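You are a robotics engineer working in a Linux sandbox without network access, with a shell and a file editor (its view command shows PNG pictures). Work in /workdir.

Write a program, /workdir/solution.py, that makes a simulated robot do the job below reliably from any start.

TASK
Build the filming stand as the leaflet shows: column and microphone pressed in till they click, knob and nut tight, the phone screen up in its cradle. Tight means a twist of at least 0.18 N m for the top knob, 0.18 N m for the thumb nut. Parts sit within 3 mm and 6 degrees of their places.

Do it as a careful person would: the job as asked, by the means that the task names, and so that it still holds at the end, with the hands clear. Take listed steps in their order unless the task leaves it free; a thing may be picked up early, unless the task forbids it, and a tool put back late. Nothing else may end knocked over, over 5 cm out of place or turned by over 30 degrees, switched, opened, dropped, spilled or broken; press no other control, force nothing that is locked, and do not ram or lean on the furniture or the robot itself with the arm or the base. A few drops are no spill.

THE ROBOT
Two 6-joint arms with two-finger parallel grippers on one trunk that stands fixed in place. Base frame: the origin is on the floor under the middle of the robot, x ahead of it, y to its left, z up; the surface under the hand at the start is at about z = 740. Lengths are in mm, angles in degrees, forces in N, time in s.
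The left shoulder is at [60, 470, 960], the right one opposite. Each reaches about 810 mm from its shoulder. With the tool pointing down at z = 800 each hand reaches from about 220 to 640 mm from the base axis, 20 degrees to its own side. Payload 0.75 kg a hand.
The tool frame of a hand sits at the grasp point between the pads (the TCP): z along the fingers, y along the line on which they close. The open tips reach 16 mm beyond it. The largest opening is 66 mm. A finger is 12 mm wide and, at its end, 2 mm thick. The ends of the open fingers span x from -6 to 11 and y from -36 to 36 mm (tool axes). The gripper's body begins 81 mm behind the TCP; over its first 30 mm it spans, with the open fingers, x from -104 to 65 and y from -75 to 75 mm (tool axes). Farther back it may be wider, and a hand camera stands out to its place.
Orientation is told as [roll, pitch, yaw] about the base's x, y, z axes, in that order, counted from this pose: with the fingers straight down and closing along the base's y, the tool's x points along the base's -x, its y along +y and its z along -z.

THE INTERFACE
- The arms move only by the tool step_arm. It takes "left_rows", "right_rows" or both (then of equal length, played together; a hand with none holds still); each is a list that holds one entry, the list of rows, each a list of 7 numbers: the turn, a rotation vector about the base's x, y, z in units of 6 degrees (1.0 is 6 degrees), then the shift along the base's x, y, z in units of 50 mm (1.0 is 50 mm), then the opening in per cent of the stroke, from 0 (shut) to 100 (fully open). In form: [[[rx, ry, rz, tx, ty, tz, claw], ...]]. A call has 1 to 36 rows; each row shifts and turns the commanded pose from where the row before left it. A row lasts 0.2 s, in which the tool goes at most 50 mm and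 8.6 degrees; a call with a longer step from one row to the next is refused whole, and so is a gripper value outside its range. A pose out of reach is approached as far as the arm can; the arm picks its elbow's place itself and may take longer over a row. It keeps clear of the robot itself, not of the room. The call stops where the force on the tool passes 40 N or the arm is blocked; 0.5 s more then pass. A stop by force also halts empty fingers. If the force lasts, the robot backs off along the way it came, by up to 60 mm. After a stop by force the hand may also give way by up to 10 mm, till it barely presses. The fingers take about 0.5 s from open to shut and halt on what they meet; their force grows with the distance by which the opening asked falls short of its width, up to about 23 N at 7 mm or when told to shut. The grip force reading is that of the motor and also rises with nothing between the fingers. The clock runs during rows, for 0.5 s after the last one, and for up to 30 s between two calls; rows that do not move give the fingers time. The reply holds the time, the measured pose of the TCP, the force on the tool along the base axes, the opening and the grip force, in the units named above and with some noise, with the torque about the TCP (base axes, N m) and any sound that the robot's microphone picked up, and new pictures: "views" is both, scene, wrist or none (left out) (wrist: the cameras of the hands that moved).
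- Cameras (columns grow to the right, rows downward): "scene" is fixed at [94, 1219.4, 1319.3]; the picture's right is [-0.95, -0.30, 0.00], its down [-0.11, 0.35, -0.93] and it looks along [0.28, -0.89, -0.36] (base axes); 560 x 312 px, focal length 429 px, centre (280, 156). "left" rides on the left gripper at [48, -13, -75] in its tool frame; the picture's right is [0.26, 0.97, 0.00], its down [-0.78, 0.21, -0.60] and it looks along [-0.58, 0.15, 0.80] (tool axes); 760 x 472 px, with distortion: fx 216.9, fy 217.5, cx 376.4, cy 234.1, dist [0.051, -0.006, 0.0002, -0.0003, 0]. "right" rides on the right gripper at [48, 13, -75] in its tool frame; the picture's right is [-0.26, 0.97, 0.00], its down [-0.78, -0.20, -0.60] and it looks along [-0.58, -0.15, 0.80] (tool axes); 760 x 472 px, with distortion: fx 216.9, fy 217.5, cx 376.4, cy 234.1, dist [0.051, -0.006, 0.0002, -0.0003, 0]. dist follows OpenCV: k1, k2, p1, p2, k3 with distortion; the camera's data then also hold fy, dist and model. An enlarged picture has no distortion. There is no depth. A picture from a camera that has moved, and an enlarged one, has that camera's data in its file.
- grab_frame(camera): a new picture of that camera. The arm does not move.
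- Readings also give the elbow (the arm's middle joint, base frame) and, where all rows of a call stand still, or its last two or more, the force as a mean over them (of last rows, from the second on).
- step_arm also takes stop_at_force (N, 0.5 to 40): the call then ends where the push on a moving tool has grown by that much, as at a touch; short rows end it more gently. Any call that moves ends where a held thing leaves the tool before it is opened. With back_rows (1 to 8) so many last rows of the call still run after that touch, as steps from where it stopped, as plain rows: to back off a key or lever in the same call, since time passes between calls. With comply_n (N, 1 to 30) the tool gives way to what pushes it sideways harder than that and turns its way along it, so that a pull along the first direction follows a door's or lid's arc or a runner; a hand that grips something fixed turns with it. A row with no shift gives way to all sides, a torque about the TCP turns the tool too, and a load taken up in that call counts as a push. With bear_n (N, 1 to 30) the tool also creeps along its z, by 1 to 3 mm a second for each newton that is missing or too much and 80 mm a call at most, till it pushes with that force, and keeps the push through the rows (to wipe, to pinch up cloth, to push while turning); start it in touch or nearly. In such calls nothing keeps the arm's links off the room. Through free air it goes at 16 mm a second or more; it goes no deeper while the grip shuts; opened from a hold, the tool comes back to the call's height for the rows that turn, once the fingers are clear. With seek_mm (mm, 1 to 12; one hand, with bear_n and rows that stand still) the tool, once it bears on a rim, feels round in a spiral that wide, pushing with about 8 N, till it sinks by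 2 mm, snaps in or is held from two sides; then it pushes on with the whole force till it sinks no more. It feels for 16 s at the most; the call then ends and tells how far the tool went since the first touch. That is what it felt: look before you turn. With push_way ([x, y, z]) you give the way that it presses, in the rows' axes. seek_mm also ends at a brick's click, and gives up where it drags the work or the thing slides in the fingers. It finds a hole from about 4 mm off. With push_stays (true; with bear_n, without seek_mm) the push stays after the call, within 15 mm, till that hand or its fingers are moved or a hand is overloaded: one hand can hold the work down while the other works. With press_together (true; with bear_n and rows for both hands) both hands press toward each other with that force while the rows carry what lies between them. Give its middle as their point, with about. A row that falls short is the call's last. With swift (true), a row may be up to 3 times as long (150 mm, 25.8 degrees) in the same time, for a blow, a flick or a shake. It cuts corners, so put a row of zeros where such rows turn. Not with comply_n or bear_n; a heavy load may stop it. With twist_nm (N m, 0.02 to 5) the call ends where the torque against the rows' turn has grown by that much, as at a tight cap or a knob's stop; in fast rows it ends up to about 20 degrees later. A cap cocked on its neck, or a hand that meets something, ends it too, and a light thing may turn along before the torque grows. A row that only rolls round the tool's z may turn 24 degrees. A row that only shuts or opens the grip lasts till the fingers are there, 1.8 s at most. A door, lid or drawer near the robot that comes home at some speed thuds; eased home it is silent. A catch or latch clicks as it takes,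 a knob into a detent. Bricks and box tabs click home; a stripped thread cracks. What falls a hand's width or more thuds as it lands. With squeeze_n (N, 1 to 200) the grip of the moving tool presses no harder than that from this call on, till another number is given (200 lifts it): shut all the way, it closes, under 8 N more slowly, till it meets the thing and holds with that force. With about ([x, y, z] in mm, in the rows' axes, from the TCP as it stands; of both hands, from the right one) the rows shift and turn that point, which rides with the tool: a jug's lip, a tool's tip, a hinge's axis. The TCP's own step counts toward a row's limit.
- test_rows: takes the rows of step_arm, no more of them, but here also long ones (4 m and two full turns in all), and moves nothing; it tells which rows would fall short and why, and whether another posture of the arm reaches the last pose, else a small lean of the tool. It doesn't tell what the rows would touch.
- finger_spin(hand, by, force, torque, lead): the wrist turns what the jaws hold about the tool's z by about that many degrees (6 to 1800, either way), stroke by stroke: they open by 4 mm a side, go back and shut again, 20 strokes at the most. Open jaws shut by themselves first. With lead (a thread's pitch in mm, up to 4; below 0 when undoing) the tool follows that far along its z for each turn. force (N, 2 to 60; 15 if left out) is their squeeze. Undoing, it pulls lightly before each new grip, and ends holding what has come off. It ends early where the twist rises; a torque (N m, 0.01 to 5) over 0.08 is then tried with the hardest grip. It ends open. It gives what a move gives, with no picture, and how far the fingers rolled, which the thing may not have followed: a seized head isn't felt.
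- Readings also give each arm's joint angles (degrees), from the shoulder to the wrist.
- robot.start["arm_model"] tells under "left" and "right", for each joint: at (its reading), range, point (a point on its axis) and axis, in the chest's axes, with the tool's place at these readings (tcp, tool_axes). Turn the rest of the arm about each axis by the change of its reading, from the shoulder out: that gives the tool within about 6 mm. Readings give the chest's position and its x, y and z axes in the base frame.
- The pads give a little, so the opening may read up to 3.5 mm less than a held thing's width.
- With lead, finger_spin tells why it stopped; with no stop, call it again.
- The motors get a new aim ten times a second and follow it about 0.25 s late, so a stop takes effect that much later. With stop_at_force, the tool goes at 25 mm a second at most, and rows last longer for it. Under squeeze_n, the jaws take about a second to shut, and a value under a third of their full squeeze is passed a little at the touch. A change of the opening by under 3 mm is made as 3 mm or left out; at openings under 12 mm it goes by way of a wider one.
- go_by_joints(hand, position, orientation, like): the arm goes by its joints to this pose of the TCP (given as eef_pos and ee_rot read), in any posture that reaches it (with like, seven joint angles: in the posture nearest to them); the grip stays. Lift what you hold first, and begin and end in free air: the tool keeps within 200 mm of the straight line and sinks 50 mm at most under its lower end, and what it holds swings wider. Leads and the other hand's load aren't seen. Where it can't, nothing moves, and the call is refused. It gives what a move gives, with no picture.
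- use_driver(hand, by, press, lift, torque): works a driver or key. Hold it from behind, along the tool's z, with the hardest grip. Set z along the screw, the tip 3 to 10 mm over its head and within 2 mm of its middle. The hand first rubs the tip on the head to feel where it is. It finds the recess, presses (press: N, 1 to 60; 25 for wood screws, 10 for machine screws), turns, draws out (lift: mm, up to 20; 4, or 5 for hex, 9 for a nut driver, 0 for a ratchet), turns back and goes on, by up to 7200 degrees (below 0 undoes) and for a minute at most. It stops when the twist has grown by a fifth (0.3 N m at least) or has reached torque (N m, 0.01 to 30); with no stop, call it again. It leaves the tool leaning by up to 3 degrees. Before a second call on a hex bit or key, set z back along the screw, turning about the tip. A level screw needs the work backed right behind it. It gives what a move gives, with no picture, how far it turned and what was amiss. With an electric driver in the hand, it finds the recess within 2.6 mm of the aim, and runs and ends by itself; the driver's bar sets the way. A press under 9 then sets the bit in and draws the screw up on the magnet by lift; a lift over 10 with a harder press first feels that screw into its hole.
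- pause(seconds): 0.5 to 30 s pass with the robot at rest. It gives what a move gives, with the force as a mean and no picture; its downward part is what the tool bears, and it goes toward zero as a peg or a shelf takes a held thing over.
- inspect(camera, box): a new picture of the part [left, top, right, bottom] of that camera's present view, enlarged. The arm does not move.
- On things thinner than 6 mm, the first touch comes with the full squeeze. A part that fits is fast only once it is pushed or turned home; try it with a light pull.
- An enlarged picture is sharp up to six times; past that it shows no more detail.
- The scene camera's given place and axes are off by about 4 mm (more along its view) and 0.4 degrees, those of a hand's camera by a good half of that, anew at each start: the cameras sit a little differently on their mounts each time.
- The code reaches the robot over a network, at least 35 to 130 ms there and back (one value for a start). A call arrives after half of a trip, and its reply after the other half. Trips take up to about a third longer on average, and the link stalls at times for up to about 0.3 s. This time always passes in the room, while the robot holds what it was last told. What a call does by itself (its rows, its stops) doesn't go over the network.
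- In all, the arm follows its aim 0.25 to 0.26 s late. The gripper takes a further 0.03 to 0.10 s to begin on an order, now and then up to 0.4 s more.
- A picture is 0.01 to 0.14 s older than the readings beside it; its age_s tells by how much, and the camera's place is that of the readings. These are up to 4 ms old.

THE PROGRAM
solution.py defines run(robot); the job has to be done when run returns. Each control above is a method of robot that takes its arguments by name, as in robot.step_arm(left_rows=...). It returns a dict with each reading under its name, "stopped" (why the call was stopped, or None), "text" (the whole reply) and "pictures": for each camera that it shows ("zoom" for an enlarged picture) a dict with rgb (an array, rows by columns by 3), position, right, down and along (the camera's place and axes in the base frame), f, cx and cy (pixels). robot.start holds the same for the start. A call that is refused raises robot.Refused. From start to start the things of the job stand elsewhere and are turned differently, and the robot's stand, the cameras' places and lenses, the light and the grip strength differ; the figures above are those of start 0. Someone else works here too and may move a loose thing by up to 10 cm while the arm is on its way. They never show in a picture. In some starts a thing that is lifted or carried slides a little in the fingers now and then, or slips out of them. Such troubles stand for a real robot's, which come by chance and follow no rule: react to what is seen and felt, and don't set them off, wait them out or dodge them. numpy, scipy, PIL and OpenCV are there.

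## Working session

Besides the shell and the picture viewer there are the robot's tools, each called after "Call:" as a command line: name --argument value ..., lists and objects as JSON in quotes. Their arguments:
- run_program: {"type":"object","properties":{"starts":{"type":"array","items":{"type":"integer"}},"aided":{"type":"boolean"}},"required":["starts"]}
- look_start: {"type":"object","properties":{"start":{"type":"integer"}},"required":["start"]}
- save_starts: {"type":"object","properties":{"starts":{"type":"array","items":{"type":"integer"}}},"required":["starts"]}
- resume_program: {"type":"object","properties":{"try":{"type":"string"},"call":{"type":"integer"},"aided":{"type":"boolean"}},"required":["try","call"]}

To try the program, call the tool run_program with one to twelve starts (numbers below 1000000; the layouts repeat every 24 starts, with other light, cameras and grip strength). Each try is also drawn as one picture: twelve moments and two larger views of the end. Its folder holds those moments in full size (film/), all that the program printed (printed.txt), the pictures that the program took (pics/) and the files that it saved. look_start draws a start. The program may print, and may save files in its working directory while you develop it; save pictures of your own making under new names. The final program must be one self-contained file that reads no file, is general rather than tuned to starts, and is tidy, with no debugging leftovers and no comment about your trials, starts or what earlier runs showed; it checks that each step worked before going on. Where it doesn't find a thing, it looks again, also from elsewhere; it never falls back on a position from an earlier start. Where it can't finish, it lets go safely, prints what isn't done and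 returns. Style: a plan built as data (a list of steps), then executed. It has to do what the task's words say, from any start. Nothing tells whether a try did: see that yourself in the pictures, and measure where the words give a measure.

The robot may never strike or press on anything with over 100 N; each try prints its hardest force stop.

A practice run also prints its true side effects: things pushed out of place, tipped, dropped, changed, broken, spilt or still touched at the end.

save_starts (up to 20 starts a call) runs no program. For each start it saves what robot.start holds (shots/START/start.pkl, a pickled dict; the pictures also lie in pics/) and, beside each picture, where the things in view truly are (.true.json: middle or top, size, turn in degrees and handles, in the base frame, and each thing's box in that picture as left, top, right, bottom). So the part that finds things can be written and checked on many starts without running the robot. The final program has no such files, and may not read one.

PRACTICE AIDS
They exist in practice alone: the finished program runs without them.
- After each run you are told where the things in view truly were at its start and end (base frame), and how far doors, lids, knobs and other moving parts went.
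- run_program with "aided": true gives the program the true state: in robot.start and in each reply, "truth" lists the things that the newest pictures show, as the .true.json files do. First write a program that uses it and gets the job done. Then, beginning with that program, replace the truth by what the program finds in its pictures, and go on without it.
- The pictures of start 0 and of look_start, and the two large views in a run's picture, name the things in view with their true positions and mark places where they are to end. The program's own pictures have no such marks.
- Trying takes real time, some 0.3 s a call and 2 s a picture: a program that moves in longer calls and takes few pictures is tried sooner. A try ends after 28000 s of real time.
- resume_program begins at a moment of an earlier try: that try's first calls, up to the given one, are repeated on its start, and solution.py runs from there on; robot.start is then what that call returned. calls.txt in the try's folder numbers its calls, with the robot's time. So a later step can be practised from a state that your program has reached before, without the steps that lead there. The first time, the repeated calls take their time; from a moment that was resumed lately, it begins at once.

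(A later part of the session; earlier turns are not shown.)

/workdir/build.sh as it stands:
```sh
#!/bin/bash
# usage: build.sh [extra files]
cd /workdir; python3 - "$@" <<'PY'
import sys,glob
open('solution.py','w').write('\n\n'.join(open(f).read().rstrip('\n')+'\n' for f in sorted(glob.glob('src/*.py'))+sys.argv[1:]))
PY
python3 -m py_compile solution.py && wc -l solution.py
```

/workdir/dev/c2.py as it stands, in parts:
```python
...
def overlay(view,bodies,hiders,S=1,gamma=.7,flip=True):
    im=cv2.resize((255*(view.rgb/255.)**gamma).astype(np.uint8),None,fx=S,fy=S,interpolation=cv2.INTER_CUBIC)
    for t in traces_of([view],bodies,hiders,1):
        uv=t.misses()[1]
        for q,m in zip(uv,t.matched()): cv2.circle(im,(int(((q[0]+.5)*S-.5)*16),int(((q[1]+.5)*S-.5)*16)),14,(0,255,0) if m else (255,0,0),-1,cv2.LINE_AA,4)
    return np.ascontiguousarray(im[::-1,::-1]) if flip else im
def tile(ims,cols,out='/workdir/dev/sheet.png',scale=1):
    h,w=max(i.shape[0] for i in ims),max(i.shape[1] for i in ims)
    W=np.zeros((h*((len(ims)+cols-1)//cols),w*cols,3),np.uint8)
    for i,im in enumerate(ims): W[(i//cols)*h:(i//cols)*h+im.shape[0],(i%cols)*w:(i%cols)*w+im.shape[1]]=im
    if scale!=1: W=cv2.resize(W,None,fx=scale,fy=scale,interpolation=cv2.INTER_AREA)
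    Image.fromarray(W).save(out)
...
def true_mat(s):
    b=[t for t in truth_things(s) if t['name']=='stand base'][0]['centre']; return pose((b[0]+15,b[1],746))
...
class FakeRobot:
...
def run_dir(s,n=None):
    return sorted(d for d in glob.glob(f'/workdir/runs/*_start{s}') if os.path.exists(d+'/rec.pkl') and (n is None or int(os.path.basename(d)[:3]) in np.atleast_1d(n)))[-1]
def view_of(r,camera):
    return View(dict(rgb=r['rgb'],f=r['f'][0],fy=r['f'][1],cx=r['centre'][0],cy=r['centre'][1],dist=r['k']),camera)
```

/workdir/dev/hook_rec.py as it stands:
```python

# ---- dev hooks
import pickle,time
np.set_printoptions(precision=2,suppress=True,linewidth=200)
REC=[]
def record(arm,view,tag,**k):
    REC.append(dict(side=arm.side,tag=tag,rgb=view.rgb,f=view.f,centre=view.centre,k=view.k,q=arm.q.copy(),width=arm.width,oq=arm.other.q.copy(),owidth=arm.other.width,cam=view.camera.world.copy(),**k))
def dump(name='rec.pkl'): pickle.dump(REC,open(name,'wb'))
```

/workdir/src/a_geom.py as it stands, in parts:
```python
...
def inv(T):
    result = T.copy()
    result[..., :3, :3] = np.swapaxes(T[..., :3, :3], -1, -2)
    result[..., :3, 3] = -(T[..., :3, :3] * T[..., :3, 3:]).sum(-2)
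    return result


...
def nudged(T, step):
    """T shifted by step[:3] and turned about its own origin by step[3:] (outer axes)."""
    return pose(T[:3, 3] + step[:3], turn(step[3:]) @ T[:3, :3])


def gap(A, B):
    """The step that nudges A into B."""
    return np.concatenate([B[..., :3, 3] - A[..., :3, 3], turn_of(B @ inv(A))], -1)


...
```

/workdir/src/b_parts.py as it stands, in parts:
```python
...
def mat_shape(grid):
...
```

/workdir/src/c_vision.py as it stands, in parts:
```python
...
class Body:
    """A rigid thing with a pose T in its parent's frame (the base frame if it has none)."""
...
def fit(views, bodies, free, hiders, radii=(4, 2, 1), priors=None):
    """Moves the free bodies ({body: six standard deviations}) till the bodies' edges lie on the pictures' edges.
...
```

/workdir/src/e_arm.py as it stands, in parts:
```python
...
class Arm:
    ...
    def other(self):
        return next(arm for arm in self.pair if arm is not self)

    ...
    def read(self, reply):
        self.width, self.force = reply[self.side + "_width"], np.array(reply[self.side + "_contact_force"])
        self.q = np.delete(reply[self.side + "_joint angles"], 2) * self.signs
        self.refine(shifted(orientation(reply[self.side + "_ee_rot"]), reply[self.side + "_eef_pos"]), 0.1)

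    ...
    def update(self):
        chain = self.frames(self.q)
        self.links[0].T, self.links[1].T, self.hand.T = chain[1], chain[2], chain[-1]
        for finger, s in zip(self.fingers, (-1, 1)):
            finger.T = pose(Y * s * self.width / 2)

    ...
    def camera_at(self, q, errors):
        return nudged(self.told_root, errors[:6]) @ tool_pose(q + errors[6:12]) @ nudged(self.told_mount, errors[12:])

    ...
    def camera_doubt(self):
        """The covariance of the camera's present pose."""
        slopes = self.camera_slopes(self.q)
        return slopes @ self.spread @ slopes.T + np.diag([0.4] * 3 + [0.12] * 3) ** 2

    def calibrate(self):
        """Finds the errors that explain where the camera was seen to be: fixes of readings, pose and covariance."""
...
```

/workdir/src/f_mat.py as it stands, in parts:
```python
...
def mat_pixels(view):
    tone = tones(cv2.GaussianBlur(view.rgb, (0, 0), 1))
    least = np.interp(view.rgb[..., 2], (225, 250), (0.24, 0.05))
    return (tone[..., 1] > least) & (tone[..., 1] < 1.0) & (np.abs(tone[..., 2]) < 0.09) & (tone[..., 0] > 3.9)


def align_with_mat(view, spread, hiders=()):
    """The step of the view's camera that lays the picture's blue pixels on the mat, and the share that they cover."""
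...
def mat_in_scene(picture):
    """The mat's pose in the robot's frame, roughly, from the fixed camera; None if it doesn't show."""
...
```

View /workdir/dev/sheet.png

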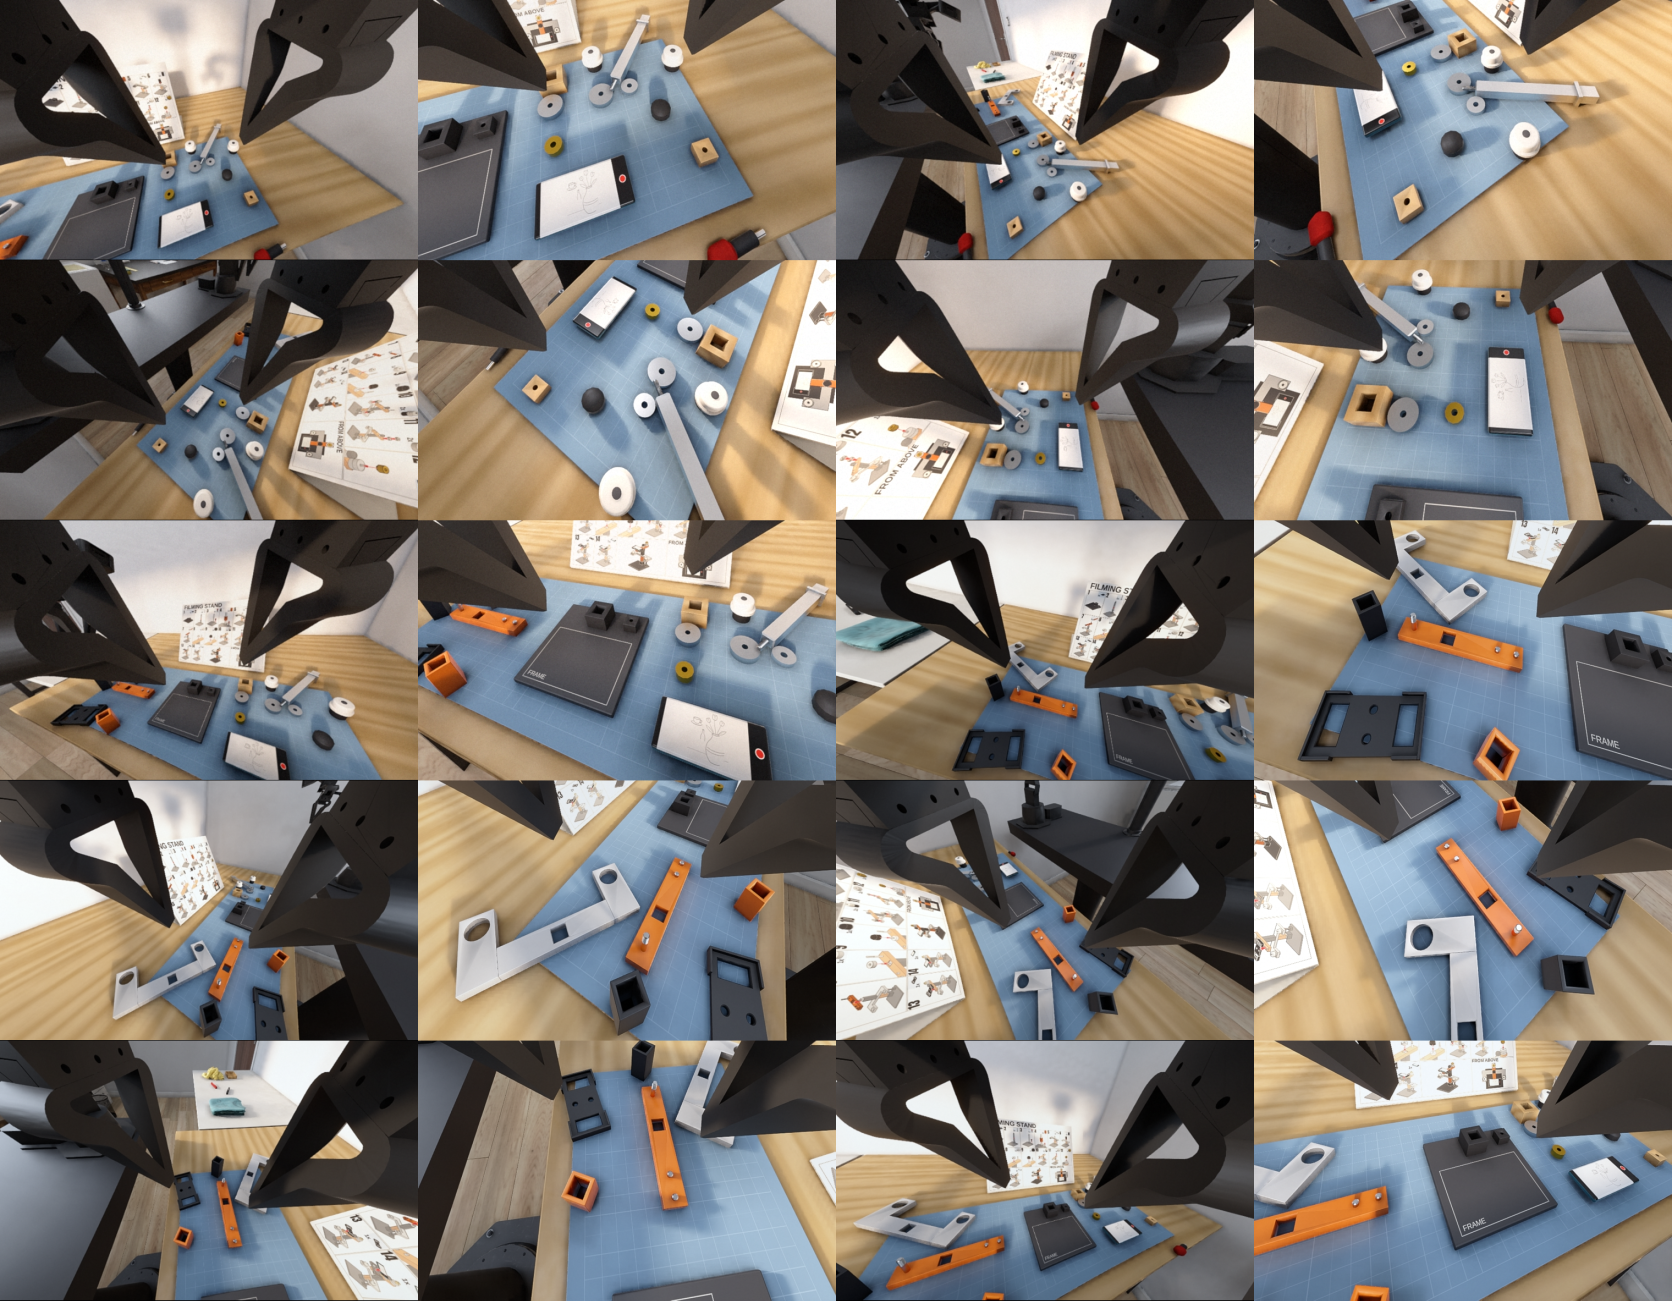

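```bash
cd /workdir; sed -i "/print(a.side,i/d" dev/s1.py; ./build.sh dev/hook_rec.py dev/s1.py
```

```text
1104 solution.py
```

Call:
run_program --starts '[0,1,5,7,8,9,13]'

```text
start 0: the program ran to its end; ended at 53 s after 34 calls; force stops 0; side effects: none; picture: runs/016_start0/film.png
truly, at the start (base frame, mm): short spacer middle [423.0, 122.0, 773.0], turned -163.0 degrees; long spacer middle [383.0, 22.0, 783.0], turned -8.0 degrees; lamp yoke middle [625.0, 328.0, 754.0], turned 90.0 degrees; spot lamp middle [634.0, -249.0, 769.0], turned -109.0 degrees; spot lamp middle [630.0, -358.0, 769.0], turned -91.0 degrees; camera boom middle [503.0, 255.0, 774.0], turned 0.0 degrees; thick washer middle [544.0, -369.0, 750.0], turned 93.0 degrees; counterweight middle [503.0, -154.0, 752.0], turned 10.0 degrees; counterweight middle [551.0, -256.0, 752.0], turned -65.0 degrees; phone cradle middle [381.0, 343.0, 753.0], turned 91.0 degrees; phone middle [425.0, -195.0, 762.0], turned -90.0 degrees; square column middle [567.0, -157.0, 759.0], turned -122.0 degrees; top knob middle [488.0, -359.0, 758.0], turned -180.0 degrees; thumb nut middle [395.0, -282.0, 754.0], turned 101.0 degrees; microphone middle [498.0, -300.0, 756.0], turned -12.0 degrees; stand base middle [500.0, 5.0, 767.0], turned -90.0 degrees
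truly, at the end (base frame, mm): short spacer middle [423.0, 122.0, 773.0], turned -163.0 degrees; long spacer middle [383.0, 22.0, 783.0], turned -8.0 degrees; lamp yoke middle [625.0, 328.0, 754.0], turned 90.0 degrees; spot lamp middle [634.0, -249.0, 769.0], turned -109.0 degrees; spot lamp middle [630.0, -358.0, 769.0], turned -91.0 degrees; camera boom middle [503.0, 255.0, 774.0], turned 0.0 degrees; thick washer middle [544.0, -369.0, 750.0], turned 93.0 degrees; counterweight middle [503.0, -154.0, 752.0], turned 10.0 degrees; counterweight middle [551.0, -256.0, 752.0], turned -65.0 degrees; phone cradle middle [381.0, 343.0, 753.0], turned 91.0 degrees; phone middle [425.0, -195.0, 762.0], turned -90.0 degrees; square column middle [567.0, -157.0, 759.0], turned -122.0 degrees; top knob middle [488.0, -359.0, 758.0], turned -180.0 degrees; thumb nut middle [395.0, -282.0, 754.0], turned 101.0 degrees; microphone middle [498.0, -300.0, 756.0], turned -12.0 degrees

start 1: the program ran to its end; ended at 53 s after 34 calls; force stops 0; side effects: none; picture: runs/016_start1/film.png
truly, at the start (base frame, mm): short spacer middle [319.0, 32.0, 773.0], turned -40.0 degrees; long spacer middle [591.0, -98.0, 783.0], turned 100.0 degrees; lamp yoke middle [548.0, 117.0, 754.0], turned -90.0 degrees; spot lamp middle [608.0, -306.0, 769.0], turned 72.0 degrees; spot lamp middle [532.0, -475.0, 769.0], turned -120.0 degrees; camera boom middle [453.0, 105.0, 774.0], turned 0.0 degrees; thick washer middle [588.0, -446.0, 750.0], turned -93.0 degrees; counterweight middle [315.0, -517.0, 752.0], turned 70.0 degrees; counterweight middle [450.0, -446.0, 752.0], turned -103.0 degrees; phone cradle middle [357.0, 193.0, 753.0], turned 48.0 degrees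; phone middle [375.0, -345.0, 762.0], turned -90.0 degrees; square column middle [470.0, -312.0, 761.0], turned -121.0 degrees; top knob middle [505.0, -372.0, 758.0], turned 85.0 degrees; thumb nut middle [402.0, -502.0, 754.0], turned 153.0 degrees; microphone middle [311.0, -480.0, 753.0], turned 57.0 degrees; stand base middle [450.0, -145.0, 767.0], turned -90.0 degrees
truly, at the end (base frame, mm): short spacer middle [319.0, 32.0, 773.0], turned -40.0 degrees; long spacer middle [591.0, -98.0, 783.0], turned 100.0 degrees; lamp yoke middle [548.0, 117.0, 754.0], turned -90.0 degrees; spot lamp middle [608.0, -306.0, 769.0], turned 72.0 degrees; spot lamp middle [532.0, -475.0, 769.0], turned -120.0 degrees; camera boom middle [453.0, 105.0, 774.0], turned 0.0 degrees; thick washer middle [588.0, -446.0, 750.0], turned -93.0 degrees; counterweight middle [315.0, -517.0, 752.0], turned 70.0 degrees; counterweight middle [450.0, -446.0, 752.0], turned -103.0 degrees; phone cradle middle [357.0, 193.0, 753.0], turned 48.0 degrees; phone middle [375.0, -345.0, 762.0], turned -90.0 degrees; square column middle [470.0, -312.0, 761.0], turned -121.0 degrees; top knob middle [505.0, -372.0, 758.0], turned 85.0 degrees; thumb nut middle [402.0, -502.0, 754.0], turned 153.0 degrees; microphone middle [311.0, -480.0, 753.0], turned 57.0 degrees

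start 5: the program ran to its end; ended at 55 s after 34 calls; force stops 0; side effects: none; picture: runs/016_start5/film.png
truly, at the start (base frame, mm): short spacer middle [374.0, 70.0, 773.0], turned 76.0 degrees; long spacer middle [366.0, -52.0, 783.0], turned -90.0 degrees; lamp yoke middle [579.0, 403.0, 754.0], turned 89.0 degrees; spot lamp middle [601.0, -178.0, 769.0], turned 124.0 degrees; spot lamp middle [533.0, -265.0, 769.0], turned -66.0 degrees; camera boom middle [503.0, 305.0, 774.0], turned 0.0 degrees; thick washer middle [637.0, -327.0, 750.0], turned 88.0 degrees; counterweight middle [525.0, -100.0, 752.0], turned -90.0 degrees; counterweight middle [525.0, -175.0, 752.0], turned -90.0 degrees; phone cradle middle [371.0, 224.0, 753.0], turned 93.0 degrees; phone middle [425.0, -145.0, 762.0], turned -90.0 degrees; square column middle [665.0, -161.0, 757.0], turned 17.0 degrees; top knob middle [384.0, -257.0, 758.0], turned 94.0 degrees; thumb nut middle [374.0, -334.0, 754.0], turned -124.0 degrees; microphone middle [476.0, -296.0, 756.0], turned -76.0 degrees; stand base middle [500.0, 55.0, 767.0], turned -90.0 degrees
truly, at the end (base frame, mm): short spacer middle [374.0, 70.0, 773.0], turned 76.0 degrees; long spacer middle [366.0, -52.0, 783.0], turned -90.0 degrees; lamp yoke middle [579.0, 403.0, 754.0], turned 89.0 degrees; spot lamp middle [601.0, -178.0, 769.0], turned 124.0 degrees; spot lamp middle [533.0, -265.0, 769.0], turned -66.0 degrees; camera boom middle [503.0, 305.0, 774.0], turned 0.0 degrees; thick washer middle [637.0, -327.0, 750.0], turned 88.0 degrees; counterweight middle [525.0, -100.0, 752.0], turned -90.0 degrees; counterweight middle [525.0, -175.0, 752.0], turned -90.0 degrees; phone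 cradle middle [371.0, 224.0, 753.0], turned 93.0 degrees; phone middle [425.0, -145.0, 762.0], turned -90.0 degrees; square column middle [665.0, -161.0, 757.0], turned 17.0 degrees; top knob middle [384.0, -257.0, 758.0], turned 94.0 degrees; thumb nut middle [374.0, -334.0, 754.0], turned -124.0 degrees; microphone middle [476.0, -296.0, 756.0], turned -76.0 degrees

start 7: the program ran to its end; ended at 53 s after 34 calls; force stops 0; side effects: none; picture: runs/016_start7/film.png
truly, at the start (base frame, mm): short spacer middle [629.0, -83.0, 773.0], turned 8.0 degrees; long spacer middle [429.0, 189.0, 783.0], turned -86.0 degrees; lamp yoke middle [643.0, 171.0, 754.0], turned -84.0 degrees; spot lamp middle [637.0, -392.0, 769.0], turned -16.0 degrees; spot lamp middle [580.0, -476.0, 769.0], turned 151.0 degrees; camera boom middle [520.0, 229.0, 774.0], turned 11.0 degrees; thick washer middle [452.0, -388.0, 750.0], turned 23.0 degrees; counterweight middle [499.0, -256.0, 752.0], turned 133.0 degrees; counterweight middle [491.0, -322.0, 752.0], turned 167.0 degrees; phone cradle middle [385.0, 287.0, 753.0], turned -79.0 degrees; phone middle [425.0, -295.0, 762.0], turned -90.0 degrees; square column middle [615.0, -260.0, 859.0], turned -90.0 degrees; top knob middle [562.0, -369.0, 758.0], turned -4.0 degrees; thumb nut middle [370.0, -465.0, 754.0], turned 11.0 degrees; microphone middle [385.0, -413.0, 756.0], turned 145.0 degrees; stand base middle [500.0, -95.0, 767.0], turned -90.0 degrees
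truly, at the end (base frame, mm): short spacer middle [629.0, -83.0, 773.0], turned 8.0 degrees; long spacer middle [429.0, 189.0, 783.0], turned -86.0 degrees; lamp yoke middle [643.0, 171.0, 754.0], turned -84.0 degrees; spot lamp middle [637.0, -392.0, 769.0], turned -16.0 degrees; spot lamp middle [580.0, -476.0, 769.0], turned 151.0 degrees; camera boom middle [520.0, 229.0, 774.0], turned 11.0 degrees; thick washer middle [452.0, -388.0, 750.0], turned 23.0 degrees; counterweight middle [499.0, -256.0, 752.0], turned 133.0 degrees; counterweight middle [491.0, -322.0, 752.0], turned 167.0 degrees; phone cradle middle [385.0, 287.0, 753.0], turned -79.0 degrees; phone middle [425.0, -295.0, 762.0], turned -90.0 degrees; square column middle [615.0, -260.0, 859.0], turned -90.0 degrees; top knob middle [562.0, -369.0, 758.0], turned -4.0 degrees; thumb nut middle [370.0, -465.0, 754.0], turned 11.0 degrees; microphone middle [385.0, -413.0, 756.0], turned 145.0 degrees

start 8: the program ran to its end; ended at 55 s after 34 calls; force stops 0; side effects: none; picture: runs/016_start8/film.png
truly, at the start (base frame, mm): short spacer middle [373.0, 193.0, 773.0], turned 100.0 degrees; long spacer middle [660.0, 120.0, 783.0], turned 179.0 degrees; lamp yoke middle [598.0, 267.0, 754.0], turned -90.0 degrees; spot lamp middle [584.0, -224.0, 769.0], turned 71.0 degrees; spot lamp middle [594.0, -291.0, 769.0], turned 43.0 degrees; camera boom middle [503.0, 255.0, 774.0], turned 0.0 degrees; thick washer middle [622.0, -380.0, 750.0], turned -97.0 degrees; counterweight middle [503.0, -169.0, 752.0], turned 5.0 degrees; counterweight middle [517.0, -243.0, 752.0], turned 1.0 degrees; phone cradle middle [415.0, 320.0, 753.0], turned -90.0 degrees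; phone middle [425.0, -195.0, 762.0], turned -90.0 degrees; square column middle [475.0, -307.0, 759.0], turned 98.0 degrees; top knob middle [552.0, -366.0, 758.0], turned 5.0 degrees; thumb nut middle [359.0, -145.0, 752.0], turned -159.0 degrees; microphone middle [349.0, -325.0, 752.0], turned -51.0 degrees; stand base middle [500.0, 5.0, 767.0], turned -90.0 degrees
truly, at the end (base frame, mm): short spacer middle [373.0, 193.0, 773.0], turned 100.0 degrees; long spacer middle [660.0, 120.0, 783.0], turned 179.0 degrees; lamp yoke middle [598.0, 267.0, 754.0], turned -90.0 degrees; spot lamp middle [584.0, -224.0, 769.0], turned 71.0 degrees; spot lamp middle [594.0, -291.0, 769.0], turned 43.0 degrees; camera boom middle [503.0, 255.0, 774.0], turned 0.0 degrees; thick washer middle [622.0, -380.0, 750.0], turned -97.0 degrees; counterweight middle [503.0, -169.0, 752.0], turned 5.0 degrees; counterweight middle [517.0, -243.0, 752.0], turned 1.0 degrees; phone cradle middle [415.0, 320.0, 753.0], turned -90.0 degrees; phone middle [425.0, -195.0, 762.0], turned -90.0 degrees; square column middle [475.0, -307.0, 759.0], turned 98.0 degrees; top knob middle [552.0, -366.0, 758.0], turned 5.0 degrees; thumb nut middle [359.0, -145.0, 752.0], turned -159.0 degrees; microphone middle [349.0, -325.0, 752.0], turned -51.0 degrees

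start 9: the program ran to its end; ended at 57 s after 34 calls; force stops 0; side effects: none; picture: runs/016_start9/film.png
truly, at the start (base frame, mm): short spacer middle [394.0, 295.0, 773.0], turned 92.0 degrees; long spacer middle [543.0, -47.0, 783.0], turned -83.0 degrees; lamp yoke middle [556.0, 329.0, 754.0], turned 14.0 degrees; spot lamp middle [557.0, -316.0, 769.0], turned 83.0 degrees; spot lamp middle [545.0, -390.0, 769.0], turned -153.0 degrees; camera boom middle [555.0, 134.0, 774.0], turned 173.0 degrees; thick washer middle [497.0, -305.0, 750.0], turned 141.0 degrees; counterweight middle [425.0, -150.0, 752.0], turned -90.0 degrees; counterweight middle [413.0, -223.0, 752.0], turned 165.0 degrees; phone cradle middle [315.0, 320.0, 753.0], turned -90.0 degrees; phone middle [325.0, -195.0, 762.0], turned -90.0 degrees; square column middle [560.0, -179.0, 758.0], turned 5.0 degrees; top knob middle [463.0, -358.0, 758.0], turned 165.0 degrees; thumb nut middle [356.0, -327.0, 754.0], turned -10.0 degrees; microphone middle [426.0, -280.0, 756.0], turned -24.0 degrees; stand base middle [400.0, 5.0, 767.0], turned -90.0 degrees
truly, at the end (base frame, mm): short spacer middle [394.0, 295.0, 773.0], turned 92.0 degrees; long spacer middle [543.0, -47.0, 783.0], turned -83.0 degrees; lamp yoke middle [556.0, 329.0, 754.0], turned 14.0 degrees; spot lamp middle [557.0, -316.0, 769.0], turned 83.0 degrees; spot lamp middle [545.0, -390.0, 769.0], turned -153.0 degrees; camera boom middle [555.0, 134.0, 774.0], turned 173.0 degrees; thick washer middle [497.0, -305.0, 750.0], turned 141.0 degrees; counterweight middle [425.0, -150.0, 752.0], turned -90.0 degrees; counterweight middle [413.0, -223.0, 752.0], turned 165.0 degrees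; phone cradle middle [315.0, 320.0, 753.0], turned -90.0 degrees; phone middle [325.0, -195.0, 762.0], turned -90.0 degrees; square column middle [560.0, -179.0, 758.0], turned 5.0 degrees; top knob middle [463.0, -358.0, 758.0], turned 165.0 degrees; thumb nut middle [356.0, -327.0, 754.0], turned -10.0 degrees; microphone middle [426.0, -280.0, 756.0], turned -24.0 degrees

start 13: the program ran to its end; ended at 53 s after 34 calls; force stops 0; side effects: none; picture: runs/016_start13/film.png
truly, at the start (base frame, mm): short spacer middle [465.0, 205.0, 773.0], turned -90.0 degrees; long spacer middle [425.0, -55.0, 783.0], turned -7.0 degrees; lamp yoke middle [668.0, 258.0, 754.0], turned 90.0 degrees; spot lamp middle [701.0, -217.0, 769.0], turned 152.0 degrees; spot lamp middle [654.0, -368.0, 769.0], turned 119.0 degrees; camera boom middle [553.0, 255.0, 774.0], turned 0.0 degrees; thick washer middle [575.0, -295.0, 750.0], turned -90.0 degrees; counterweight middle [579.0, -163.0, 752.0], turned -127.0 degrees; counterweight middle [575.0, -225.0, 752.0], turned -90.0 degrees; phone cradle middle [443.0, 411.0, 753.0], turned 117.0 degrees; phone middle [475.0, -195.0, 762.0], turned -90.0 degrees; square column middle [440.0, -370.0, 756.0], turned -54.0 degrees; top knob middle [630.0, -280.0, 758.0], turned -82.0 degrees; thumb nut middle [439.0, -293.0, 754.0], turned 67.0 degrees; microphone middle [517.0, -293.0, 756.0], turned 11.0 degrees; stand base middle [550.0, 5.0, 767.0], turned -90.0 degrees
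truly, at the end (base frame, mm): short spacer middle [465.0, 205.0, 773.0], turned -90.0 degrees; long spacer middle [425.0, -55.0, 783.0], turned -7.0 degrees; lamp yoke middle [668.0, 258.0, 754.0], turned 90.0 degrees; spot lamp middle [701.0, -217.0, 769.0], turned 152.0 degrees; spot lamp middle [654.0, -368.0, 769.0], turned 119.0 degrees; camera boom middle [553.0, 255.0, 774.0], turned 0.0 degrees; thick washer middle [575.0, -295.0, 750.0], turned -90.0 degrees; counterweight middle [579.0, -163.0, 752.0], turned -127.0 degrees; counterweight middle [575.0, -225.0, 752.0], turned -90.0 degrees; phone cradle middle [443.0, 411.0, 753.0], turned 117.0 degrees; phone middle [475.0, -195.0, 762.0], turned -90.0 degrees; square column middle [440.0, -370.0, 756.0], turned -54.0 degrees; top knob middle [630.0, -280.0, 758.0], turned -82.0 degrees; thumb nut middle [439.0, -293.0, 754.0], turned 67.0 degrees; microphone middle [517.0, -293.0, 756.0], turned 11.0 degrees
```

```bash
cd /workdir; cat >> src/f_mat.py <<'EOF'


MAT_OUTLINE, MAT_GRID = Body("mat", mat_shape(False)), Body("mat", mat_shape(True))


def fix_on_mat(arm, views, hiders):
    """Where the camera of these views (the whole one first) stood, by the mat's edges and grid; None if unclear."""
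    camera, doubt = views[0].camera, arm.camera_doubt()
    deviations, believed = np.sqrt(np.diag(doubt)), camera.T
    starts = [believed]
    if deviations[:3].max() > 3:
        starts.append(nudged(believed, align_with_mat(views[0], doubt, hiders)[0]))
    results = []
    for camera.T in starts:
        fit(views, [MAT_OUTLINE], {camera: np.minimum(deviations, [8] * 3 + [1.5] * 3)}, hiders, (16, 10, 6, 3))
        share, count = fit(views, [MAT_GRID], {camera: [10] * 3 + [2] * 3}, hiders, (5, 3, 2, 1))[MAT_GRID]
        results.append((share, count, camera.T, camera.doubt))
    share, count, camera.T, camera.doubt = max(results, key=lambda result: result[0])
    return share, count, (arm.q, camera.T, 4 * camera.doubt)
EOF
cat > dev/cal1.py <<'EOF'
exec(open('/workdir/dev/c2.py').read())
def load(s,verbose=True):
    d=run_dir(s); R=pickle.load(open(d+'/rec.pkl','rb')); rob=FakeRobot(pickle.load(open(d+'/start.pkl','rb')))
    arms=[]; Arm(rob,'right',arms); Arm(rob,'left',arms); mat=mat_in_scene(rob.start['pictures']['scene'])
    for a in arms: a.told_root=inv(mat)@a.shoulder; a.calibrate()
    out=[]
    for f,z in zip(R[::2],R[1::2]):
        a=[a for a in arms if a.side==f['side']][0]; a.q,a.width=f['q'],f['width']; a.other.q,a.other.width=f['oq'],f['owidth']; a.update(); a.other.update()
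        cam=Body('c',None,a.camera.world); views=[view_of(f,cam),view_of(z,cam)]; t=time.time(); T0=cam.T
        hid=[Body(b.name,b.shape,inv(a.camera.world)@b.world,cam) for b in a.fingers]+a.other.bodies
        share,count,fix=fix_on_mat(a,views,hid)
        a.fixes.append(fix); a.calibrate(); out.append((a,views,hid))
        if verbose: print(s,a.side[0],round(share,2),count,'step',gap(T0,cam.T),'sd',np.sqrt(np.diag(cam.doubt)),round(time.time()-t,1))
    for a in arms:
        print(s,a.side,'res',np.abs([gap(a.camera_at(q,a.errors),T) for q,T,_ in a.fixes]).max(0),'root',gap(inv(true_mat(s))@a.shoulder,a.root),'err',a.errors[6:])
    return arms,out
if __name__=='__main__':
    for s in map(int,sys.argv[1:]): arms,out=load(s)
    tile([overlay(v[1],[MAT_GRID],h) for a,v,h in out],3,scale=.75)
EOF
python3 dev/cal1.py 4 0
```

```text
4 r 0.27 1615 step [ -3.32 -12.35   0.56   0.51  -0.4   -1.41] sd [0.23 0.17 0.16 0.02 0.04 0.01] 0.6
4 r 0.29 1252 step [ 6.03 -0.73 -0.69 -0.47  0.14  0.07] sd [0.37 0.2  0.18 0.04 0.06 0.02] 0.4
4 r 0.34 1502 step [ 3.8   1.81  0.73 -0.18  0.33 -0.01] sd [0.38 0.29 0.15 0.04 0.06 0.01] 0.2
4 r 0.41 1817 step [-0.76  0.74 -0.49 -0.06 -0.13 -0.03] sd [0.32 0.22 0.12 0.03 0.05 0.01] 0.2
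4 r 0.29 2128 step [ 1.59  0.52  0.29 -0.09 -0.06 -0.07] sd [0.15 0.13 0.14 0.02 0.03 0.01] 0.3
4 l 0.3 2027 step [  7.11 -10.45   1.74  -1.92  -0.26  -1.52] sd [0.2  0.16 0.14 0.02 0.03 0.01] 0.6
4 l 0.31 1491 step [-1.55  0.26 -0.32  0.42 -0.15  0.07] sd [0.31 0.18 0.17 0.03 0.05 0.02] 0.4
4 l 0.41 2001 step [-0.84  1.26 -0.81 -0.04 -0.   -0.01] sd [0.3  0.24 0.12 0.04 0.05 0.01] 0.2
4 l 0.51 2143 step [-1.18  0.9  -0.05 -0.13 -0.21 -0.03] sd [0.3  0.25 0.16 0.04 0.05 0.01] 0.2
4 l 0.36 2562 step [ 0.09  0.72 -0.24  0.04 -0.03  0.01] sd [0.14 0.12 0.14 0.02 0.03 0.01] 0.2
4 right res [0.44 0.42 0.3  0.04 0.08 0.03] root [-2.03 -2.14  0.12  0.02  0.31  0.51] err [-0.14 -0.07 -0.49 -0.31 -0.2   0.75  3.7  -4.29  0.36 -0.1   0.06  0.07]
4 left res [0.6  0.51 0.33 0.05 0.11 0.03] root [-6.03  2.37 -0.72 -0.1   0.15  0.31] err [-0.19 -0.03 -0.4  -0.91 -1.37  0.5  -1.14 -0.68  0.57  0.03  0.17  0.01]
0 r 0.19 1101 step [  0.35 -29.97   3.55   4.32   1.53  -6.53] sd [0.27 0.22 0.2  0.03 0.05 0.02] 0.5
0 r 0.23 985 step [ 2.73  0.4   0.82  0.02  0.37 -0.13] sd [0.37 0.19 0.2  0.03 0.05 0.02] 0.4
0 r 0.27 1186 step [ 0.48 -2.55 -0.17  0.22 -0.14  0.02] sd [0.4  0.26 0.15 0.04 0.06 0.02] 0.2
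0 r 0.32 1298 step [ 0.07  0.04 -0.26 -0.01 -0.06 -0.02] sd [0.33 0.31 0.14 0.05 0.05 0.02] 0.2
0 r 0.21 1632 step [-0.97  0.14 -0.23 -0.12 -0.02  0.02] sd [0.16 0.13 0.16 0.02 0.03 0.01] 0.3
0 l 0.3 1932 step [  5.92 -39.49  -0.9   -1.     0.42   3.95] sd [0.22 0.18 0.16 0.02 0.04 0.01] 0.6
0 l 0.35 1750 step [-0.29 -0.58 -0.53  0.23  0.1  -0.22] sd [0.26 0.17 0.14 0.03 0.04 0.01] 0.5
0 l 0.42 2134 step [-0.13  2.06  0.05 -0.21 -0.01 -0.05] sd [0.29 0.21 0.09 0.03 0.04 0.01] 0.2
0 l 0.5 2027 step [-0.47  0.79  0.59 -0.19  0.02 -0.04] sd [0.31 0.25 0.17 0.04 0.05 0.01] 0.2
0 l 0.31 2375 step [ 0.7   0.08  0.32 -0.02  0.01 -0.  ] sd [0.14 0.12 0.13 0.01 0.03 0.01] 0.3
0 right res [0.53 0.46 0.36 0.1  0.07 0.02] root [ 0.62 -3.22  1.71  0.21 -0.41 -0.81] err [-0.32  0.19  0.4   3.67 -0.7   4.64  1.19  2.26 -0.38  0.09  0.02 -0.01]
0 left res [0.38 0.54 0.38 0.06 0.07 0.05] root [ 0.7   0.08 -1.45 -0.03  0.44  0.09] err [-0.1  -0.39 -0.32 -0.1   0.54 -4.38  0.06 -1.43  1.65 -0.12  0.07  0.  ]
```

```bash
cd /workdir; python3 dev/cal1.py 1 5 7 8 9 13 | grep res
```

```text
1 right res [0.44 0.15 0.3  0.07 0.06 0.04] root [ 2.97 -5.86  1.13  0.46  0.01 -0.97] err [-0.25 -0.1   0.15  4.72  0.56  2.73  2.01 -0.21 -0.96 -0.03 -0.06  0.02]
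1 left res [1.07 3.97 1.2  0.62 0.14 0.12] root [-1.68 -0.01 -1.81 -0.05  0.32  0.65] err [ 0.16 -0.38 -0.06 -2.29 -0.5  -1.63 -1.59 -0.3   0.08 -0.18 -0.33  0.  ]
5 right res [0.67 0.16 0.2  0.07 0.15 0.03] root [-0.88 -1.84  1.11  0.08  0.29 -0.27] err [ 0.13 -0.17 -0.31  0.88  0.02  1.99  0.9   1.75 -2.25  0.09 -0.23 -0.01]
5 left res [0.57 0.48 0.17 0.04 0.06 0.05] root [ 5.68  4.04 -0.3  -0.28 -0.14  1.1 ] err [ 0.47  0.06  0.03 -4.81  1.54  0.71  0.04  2.81  0.82  0.02 -0.09 -0.03]
7 right res [0.31 0.43 0.27 0.08 0.1  0.05] root [-7.22 -3.54  0.62  0.17  0.02 -0.35] err [-0.37  0.04 -0.13  2.71 -2.01 -0.94 -1.13 -0.26  0.29 -0.16 -0.16 -0.  ]
7 left res [0.19 0.26 0.26 0.02 0.05 0.02] root [-1.01 -1.92  1.57  0.22 -0.04 -0.67] err [-0.45  0.19 -0.27  3.24  0.15 -0.06  3.52 -0.92 -2.82  0.    0.18 -0.  ]
8 right res [0.25 0.46 0.2  0.06 0.05 0.03] root [-1.45 -2.21 -1.1   0.26 -0.1  -0.56] err [ 0.14  0.06  0.05  1.66 -0.54  0.01 -1.04 -0.09  1.29  0.04 -0.04 -0.  ]
8 left res [10.68  9.81  8.78  0.58  1.59  1.  ] root [ -7.71 -33.05  27.04  -4.9    2.4   -2.1 ] err [-0.26  1.07 -2.55  7.61  3.    4.84  9.65  4.05 -9.99 -1.95  0.33 -0.07]
9 right res [0.76 0.22 0.34 0.06 0.13 0.04] root [ 1.33 -2.72  1.35  0.14 -0.28 -0.08] err [-0.04  0.44 -0.26  1.33  0.52  1.34  0.35  0.96 -1.21 -0.07 -0.2  -0.01]
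9 left res [0.64 0.37 0.28 0.06 0.07 0.03] root [ 4.8  -0.26  0.43 -0.05 -0.09 -0.12] err [-0.05  0.13 -0.02  0.35  1.22 -2.07  1.25  1.43 -1.3  -0.41  0.06 -0.03]
13 right res [0.5  0.22 0.16 0.05 0.1  0.02] root [-0.2  -3.15  1.8   0.11  0.13 -0.59] err [-0.14 -0.16  0.03  2.57 -0.2   0.83  0.74 -0.07 -1.94 -0.05  0.04  0.01]
13 left res [0.37 0.11 0.18 0.04 0.05 0.05] root [ 4.17 -0.27  0.38  0.06  0.41 -0.14] err [-0.03 -0.24 -0.16  0.49  1.41 -0.29  1.   -0.07 -0.57 -0.27 -0.04 -0.  ]
```

View /workdir/dev/sheet.png

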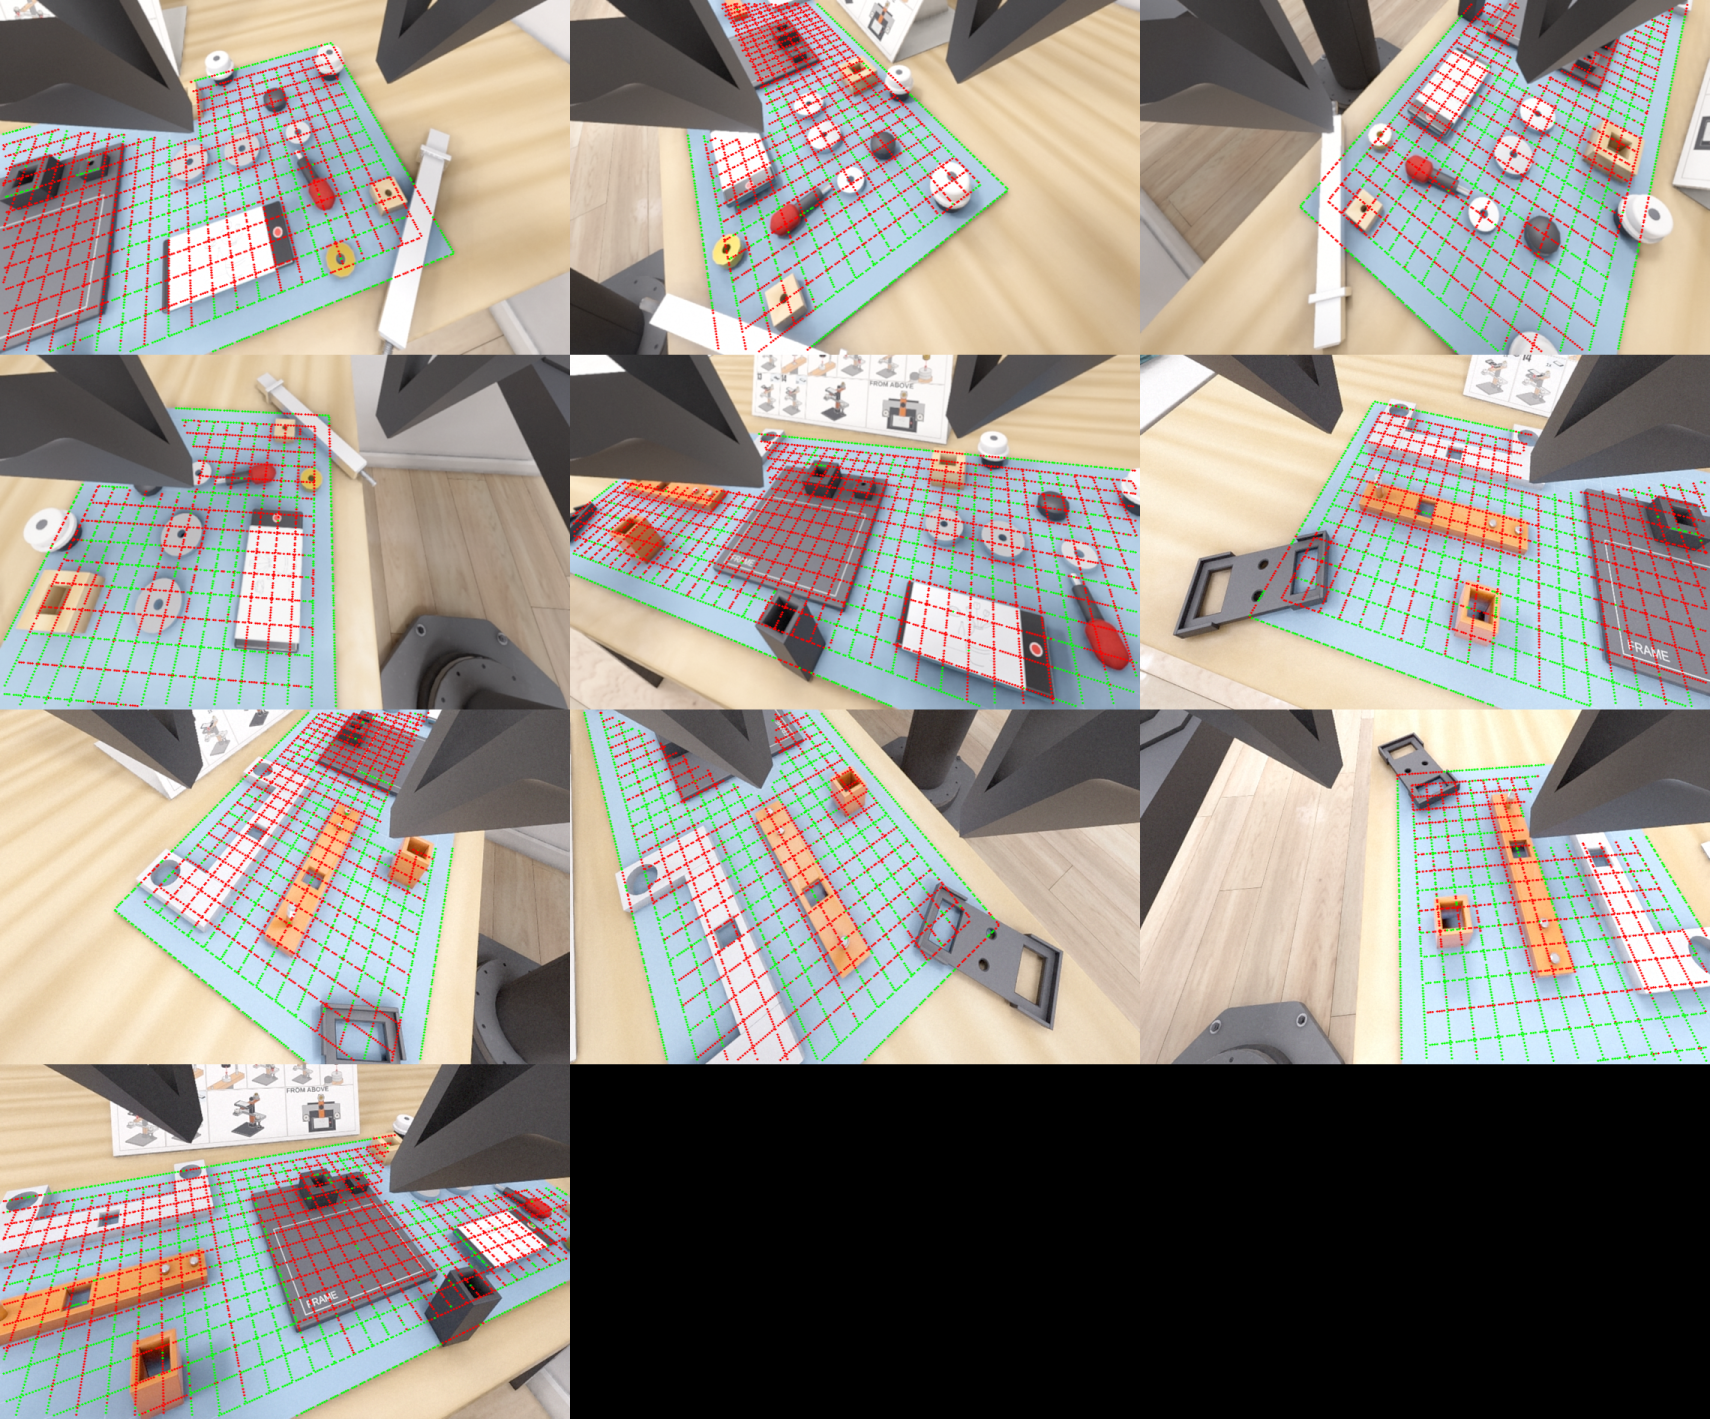

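```bash
cd /workdir; python3 dev/cal1.py 1 8 | grep " l "; cat > /tmp/t1.py <<'EOF'
exec(open('/workdir/dev/cal1.py').read().split("if __name__")[0])
ims=[]
for s in (1,8):
    arms,out=load(s,False)
    for a,v,h in out[5:8]:
        o=overlay(v[0],[MAT_OUTLINE],h,flip=False); o[mat_pixels(v[0])]//=np.array([2,2,1],np.uint8); ims.append(o[::-1,::-1])
tile(ims,3,scale=.7)
EOF
python3 /tmp/t1.py >/dev/null
```

```text
1 l 0.26 1560 step [-0.41 -8.28  0.78 -1.65  1.36  2.58] sd [0.29 0.25 0.19 0.03 0.05 0.02] 0.6
1 l 0.29 1408 step [-1.76  2.7   0.1  -1.12 -0.54  0.06] sd [0.31 0.18 0.18 0.03 0.04 0.02] 0.5
1 l 0.38 1809 step [-4.07  0.69 -0.83 -0.17 -0.22  0.01] sd [0.3  0.24 0.13 0.04 0.04 0.01] 0.2
1 l 0.41 1340 step [-2.43  3.76  1.26 -0.4  -0.28 -0.06] sd [0.33 0.48 0.24 0.08 0.05 0.02] 0.2
1 l 0.34 2493 step [-0.78  3.78  2.01 -0.84  0.46 -0.2 ] sd [0.15 0.13 0.14 0.02 0.03 0.01] 0.3
8 l 0.08 511 step [ 11.55 -22.48  53.19   5.4    1.01  -5.43] sd [0.44 0.29 0.22 0.03 0.06 0.02] 0.7
8 l 0.11 515 step [ -0.04  31.15 -41.36   1.38  -1.17   1.99] sd [0.7  0.22 0.26 0.04 0.1  0.03] 0.5
8 l 0.06 286 step [-7.45  1.09  3.74 -0.45  0.79  0.77] sd [0.89 0.47 0.4  0.07 0.12 0.03] 0.2
8 l 0.12 480 step [-11.49   8.68  -1.04   1.01  -0.22  -1.1 ] sd [0.71 0.47 0.34 0.06 0.1  0.03] 0.2
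8 l 0.07 478 step [-3.21  1.52 -5.23  0.24 -0.47 -0.56] sd [0.44 0.32 0.41 0.03 0.07 0.02] 0.3
```

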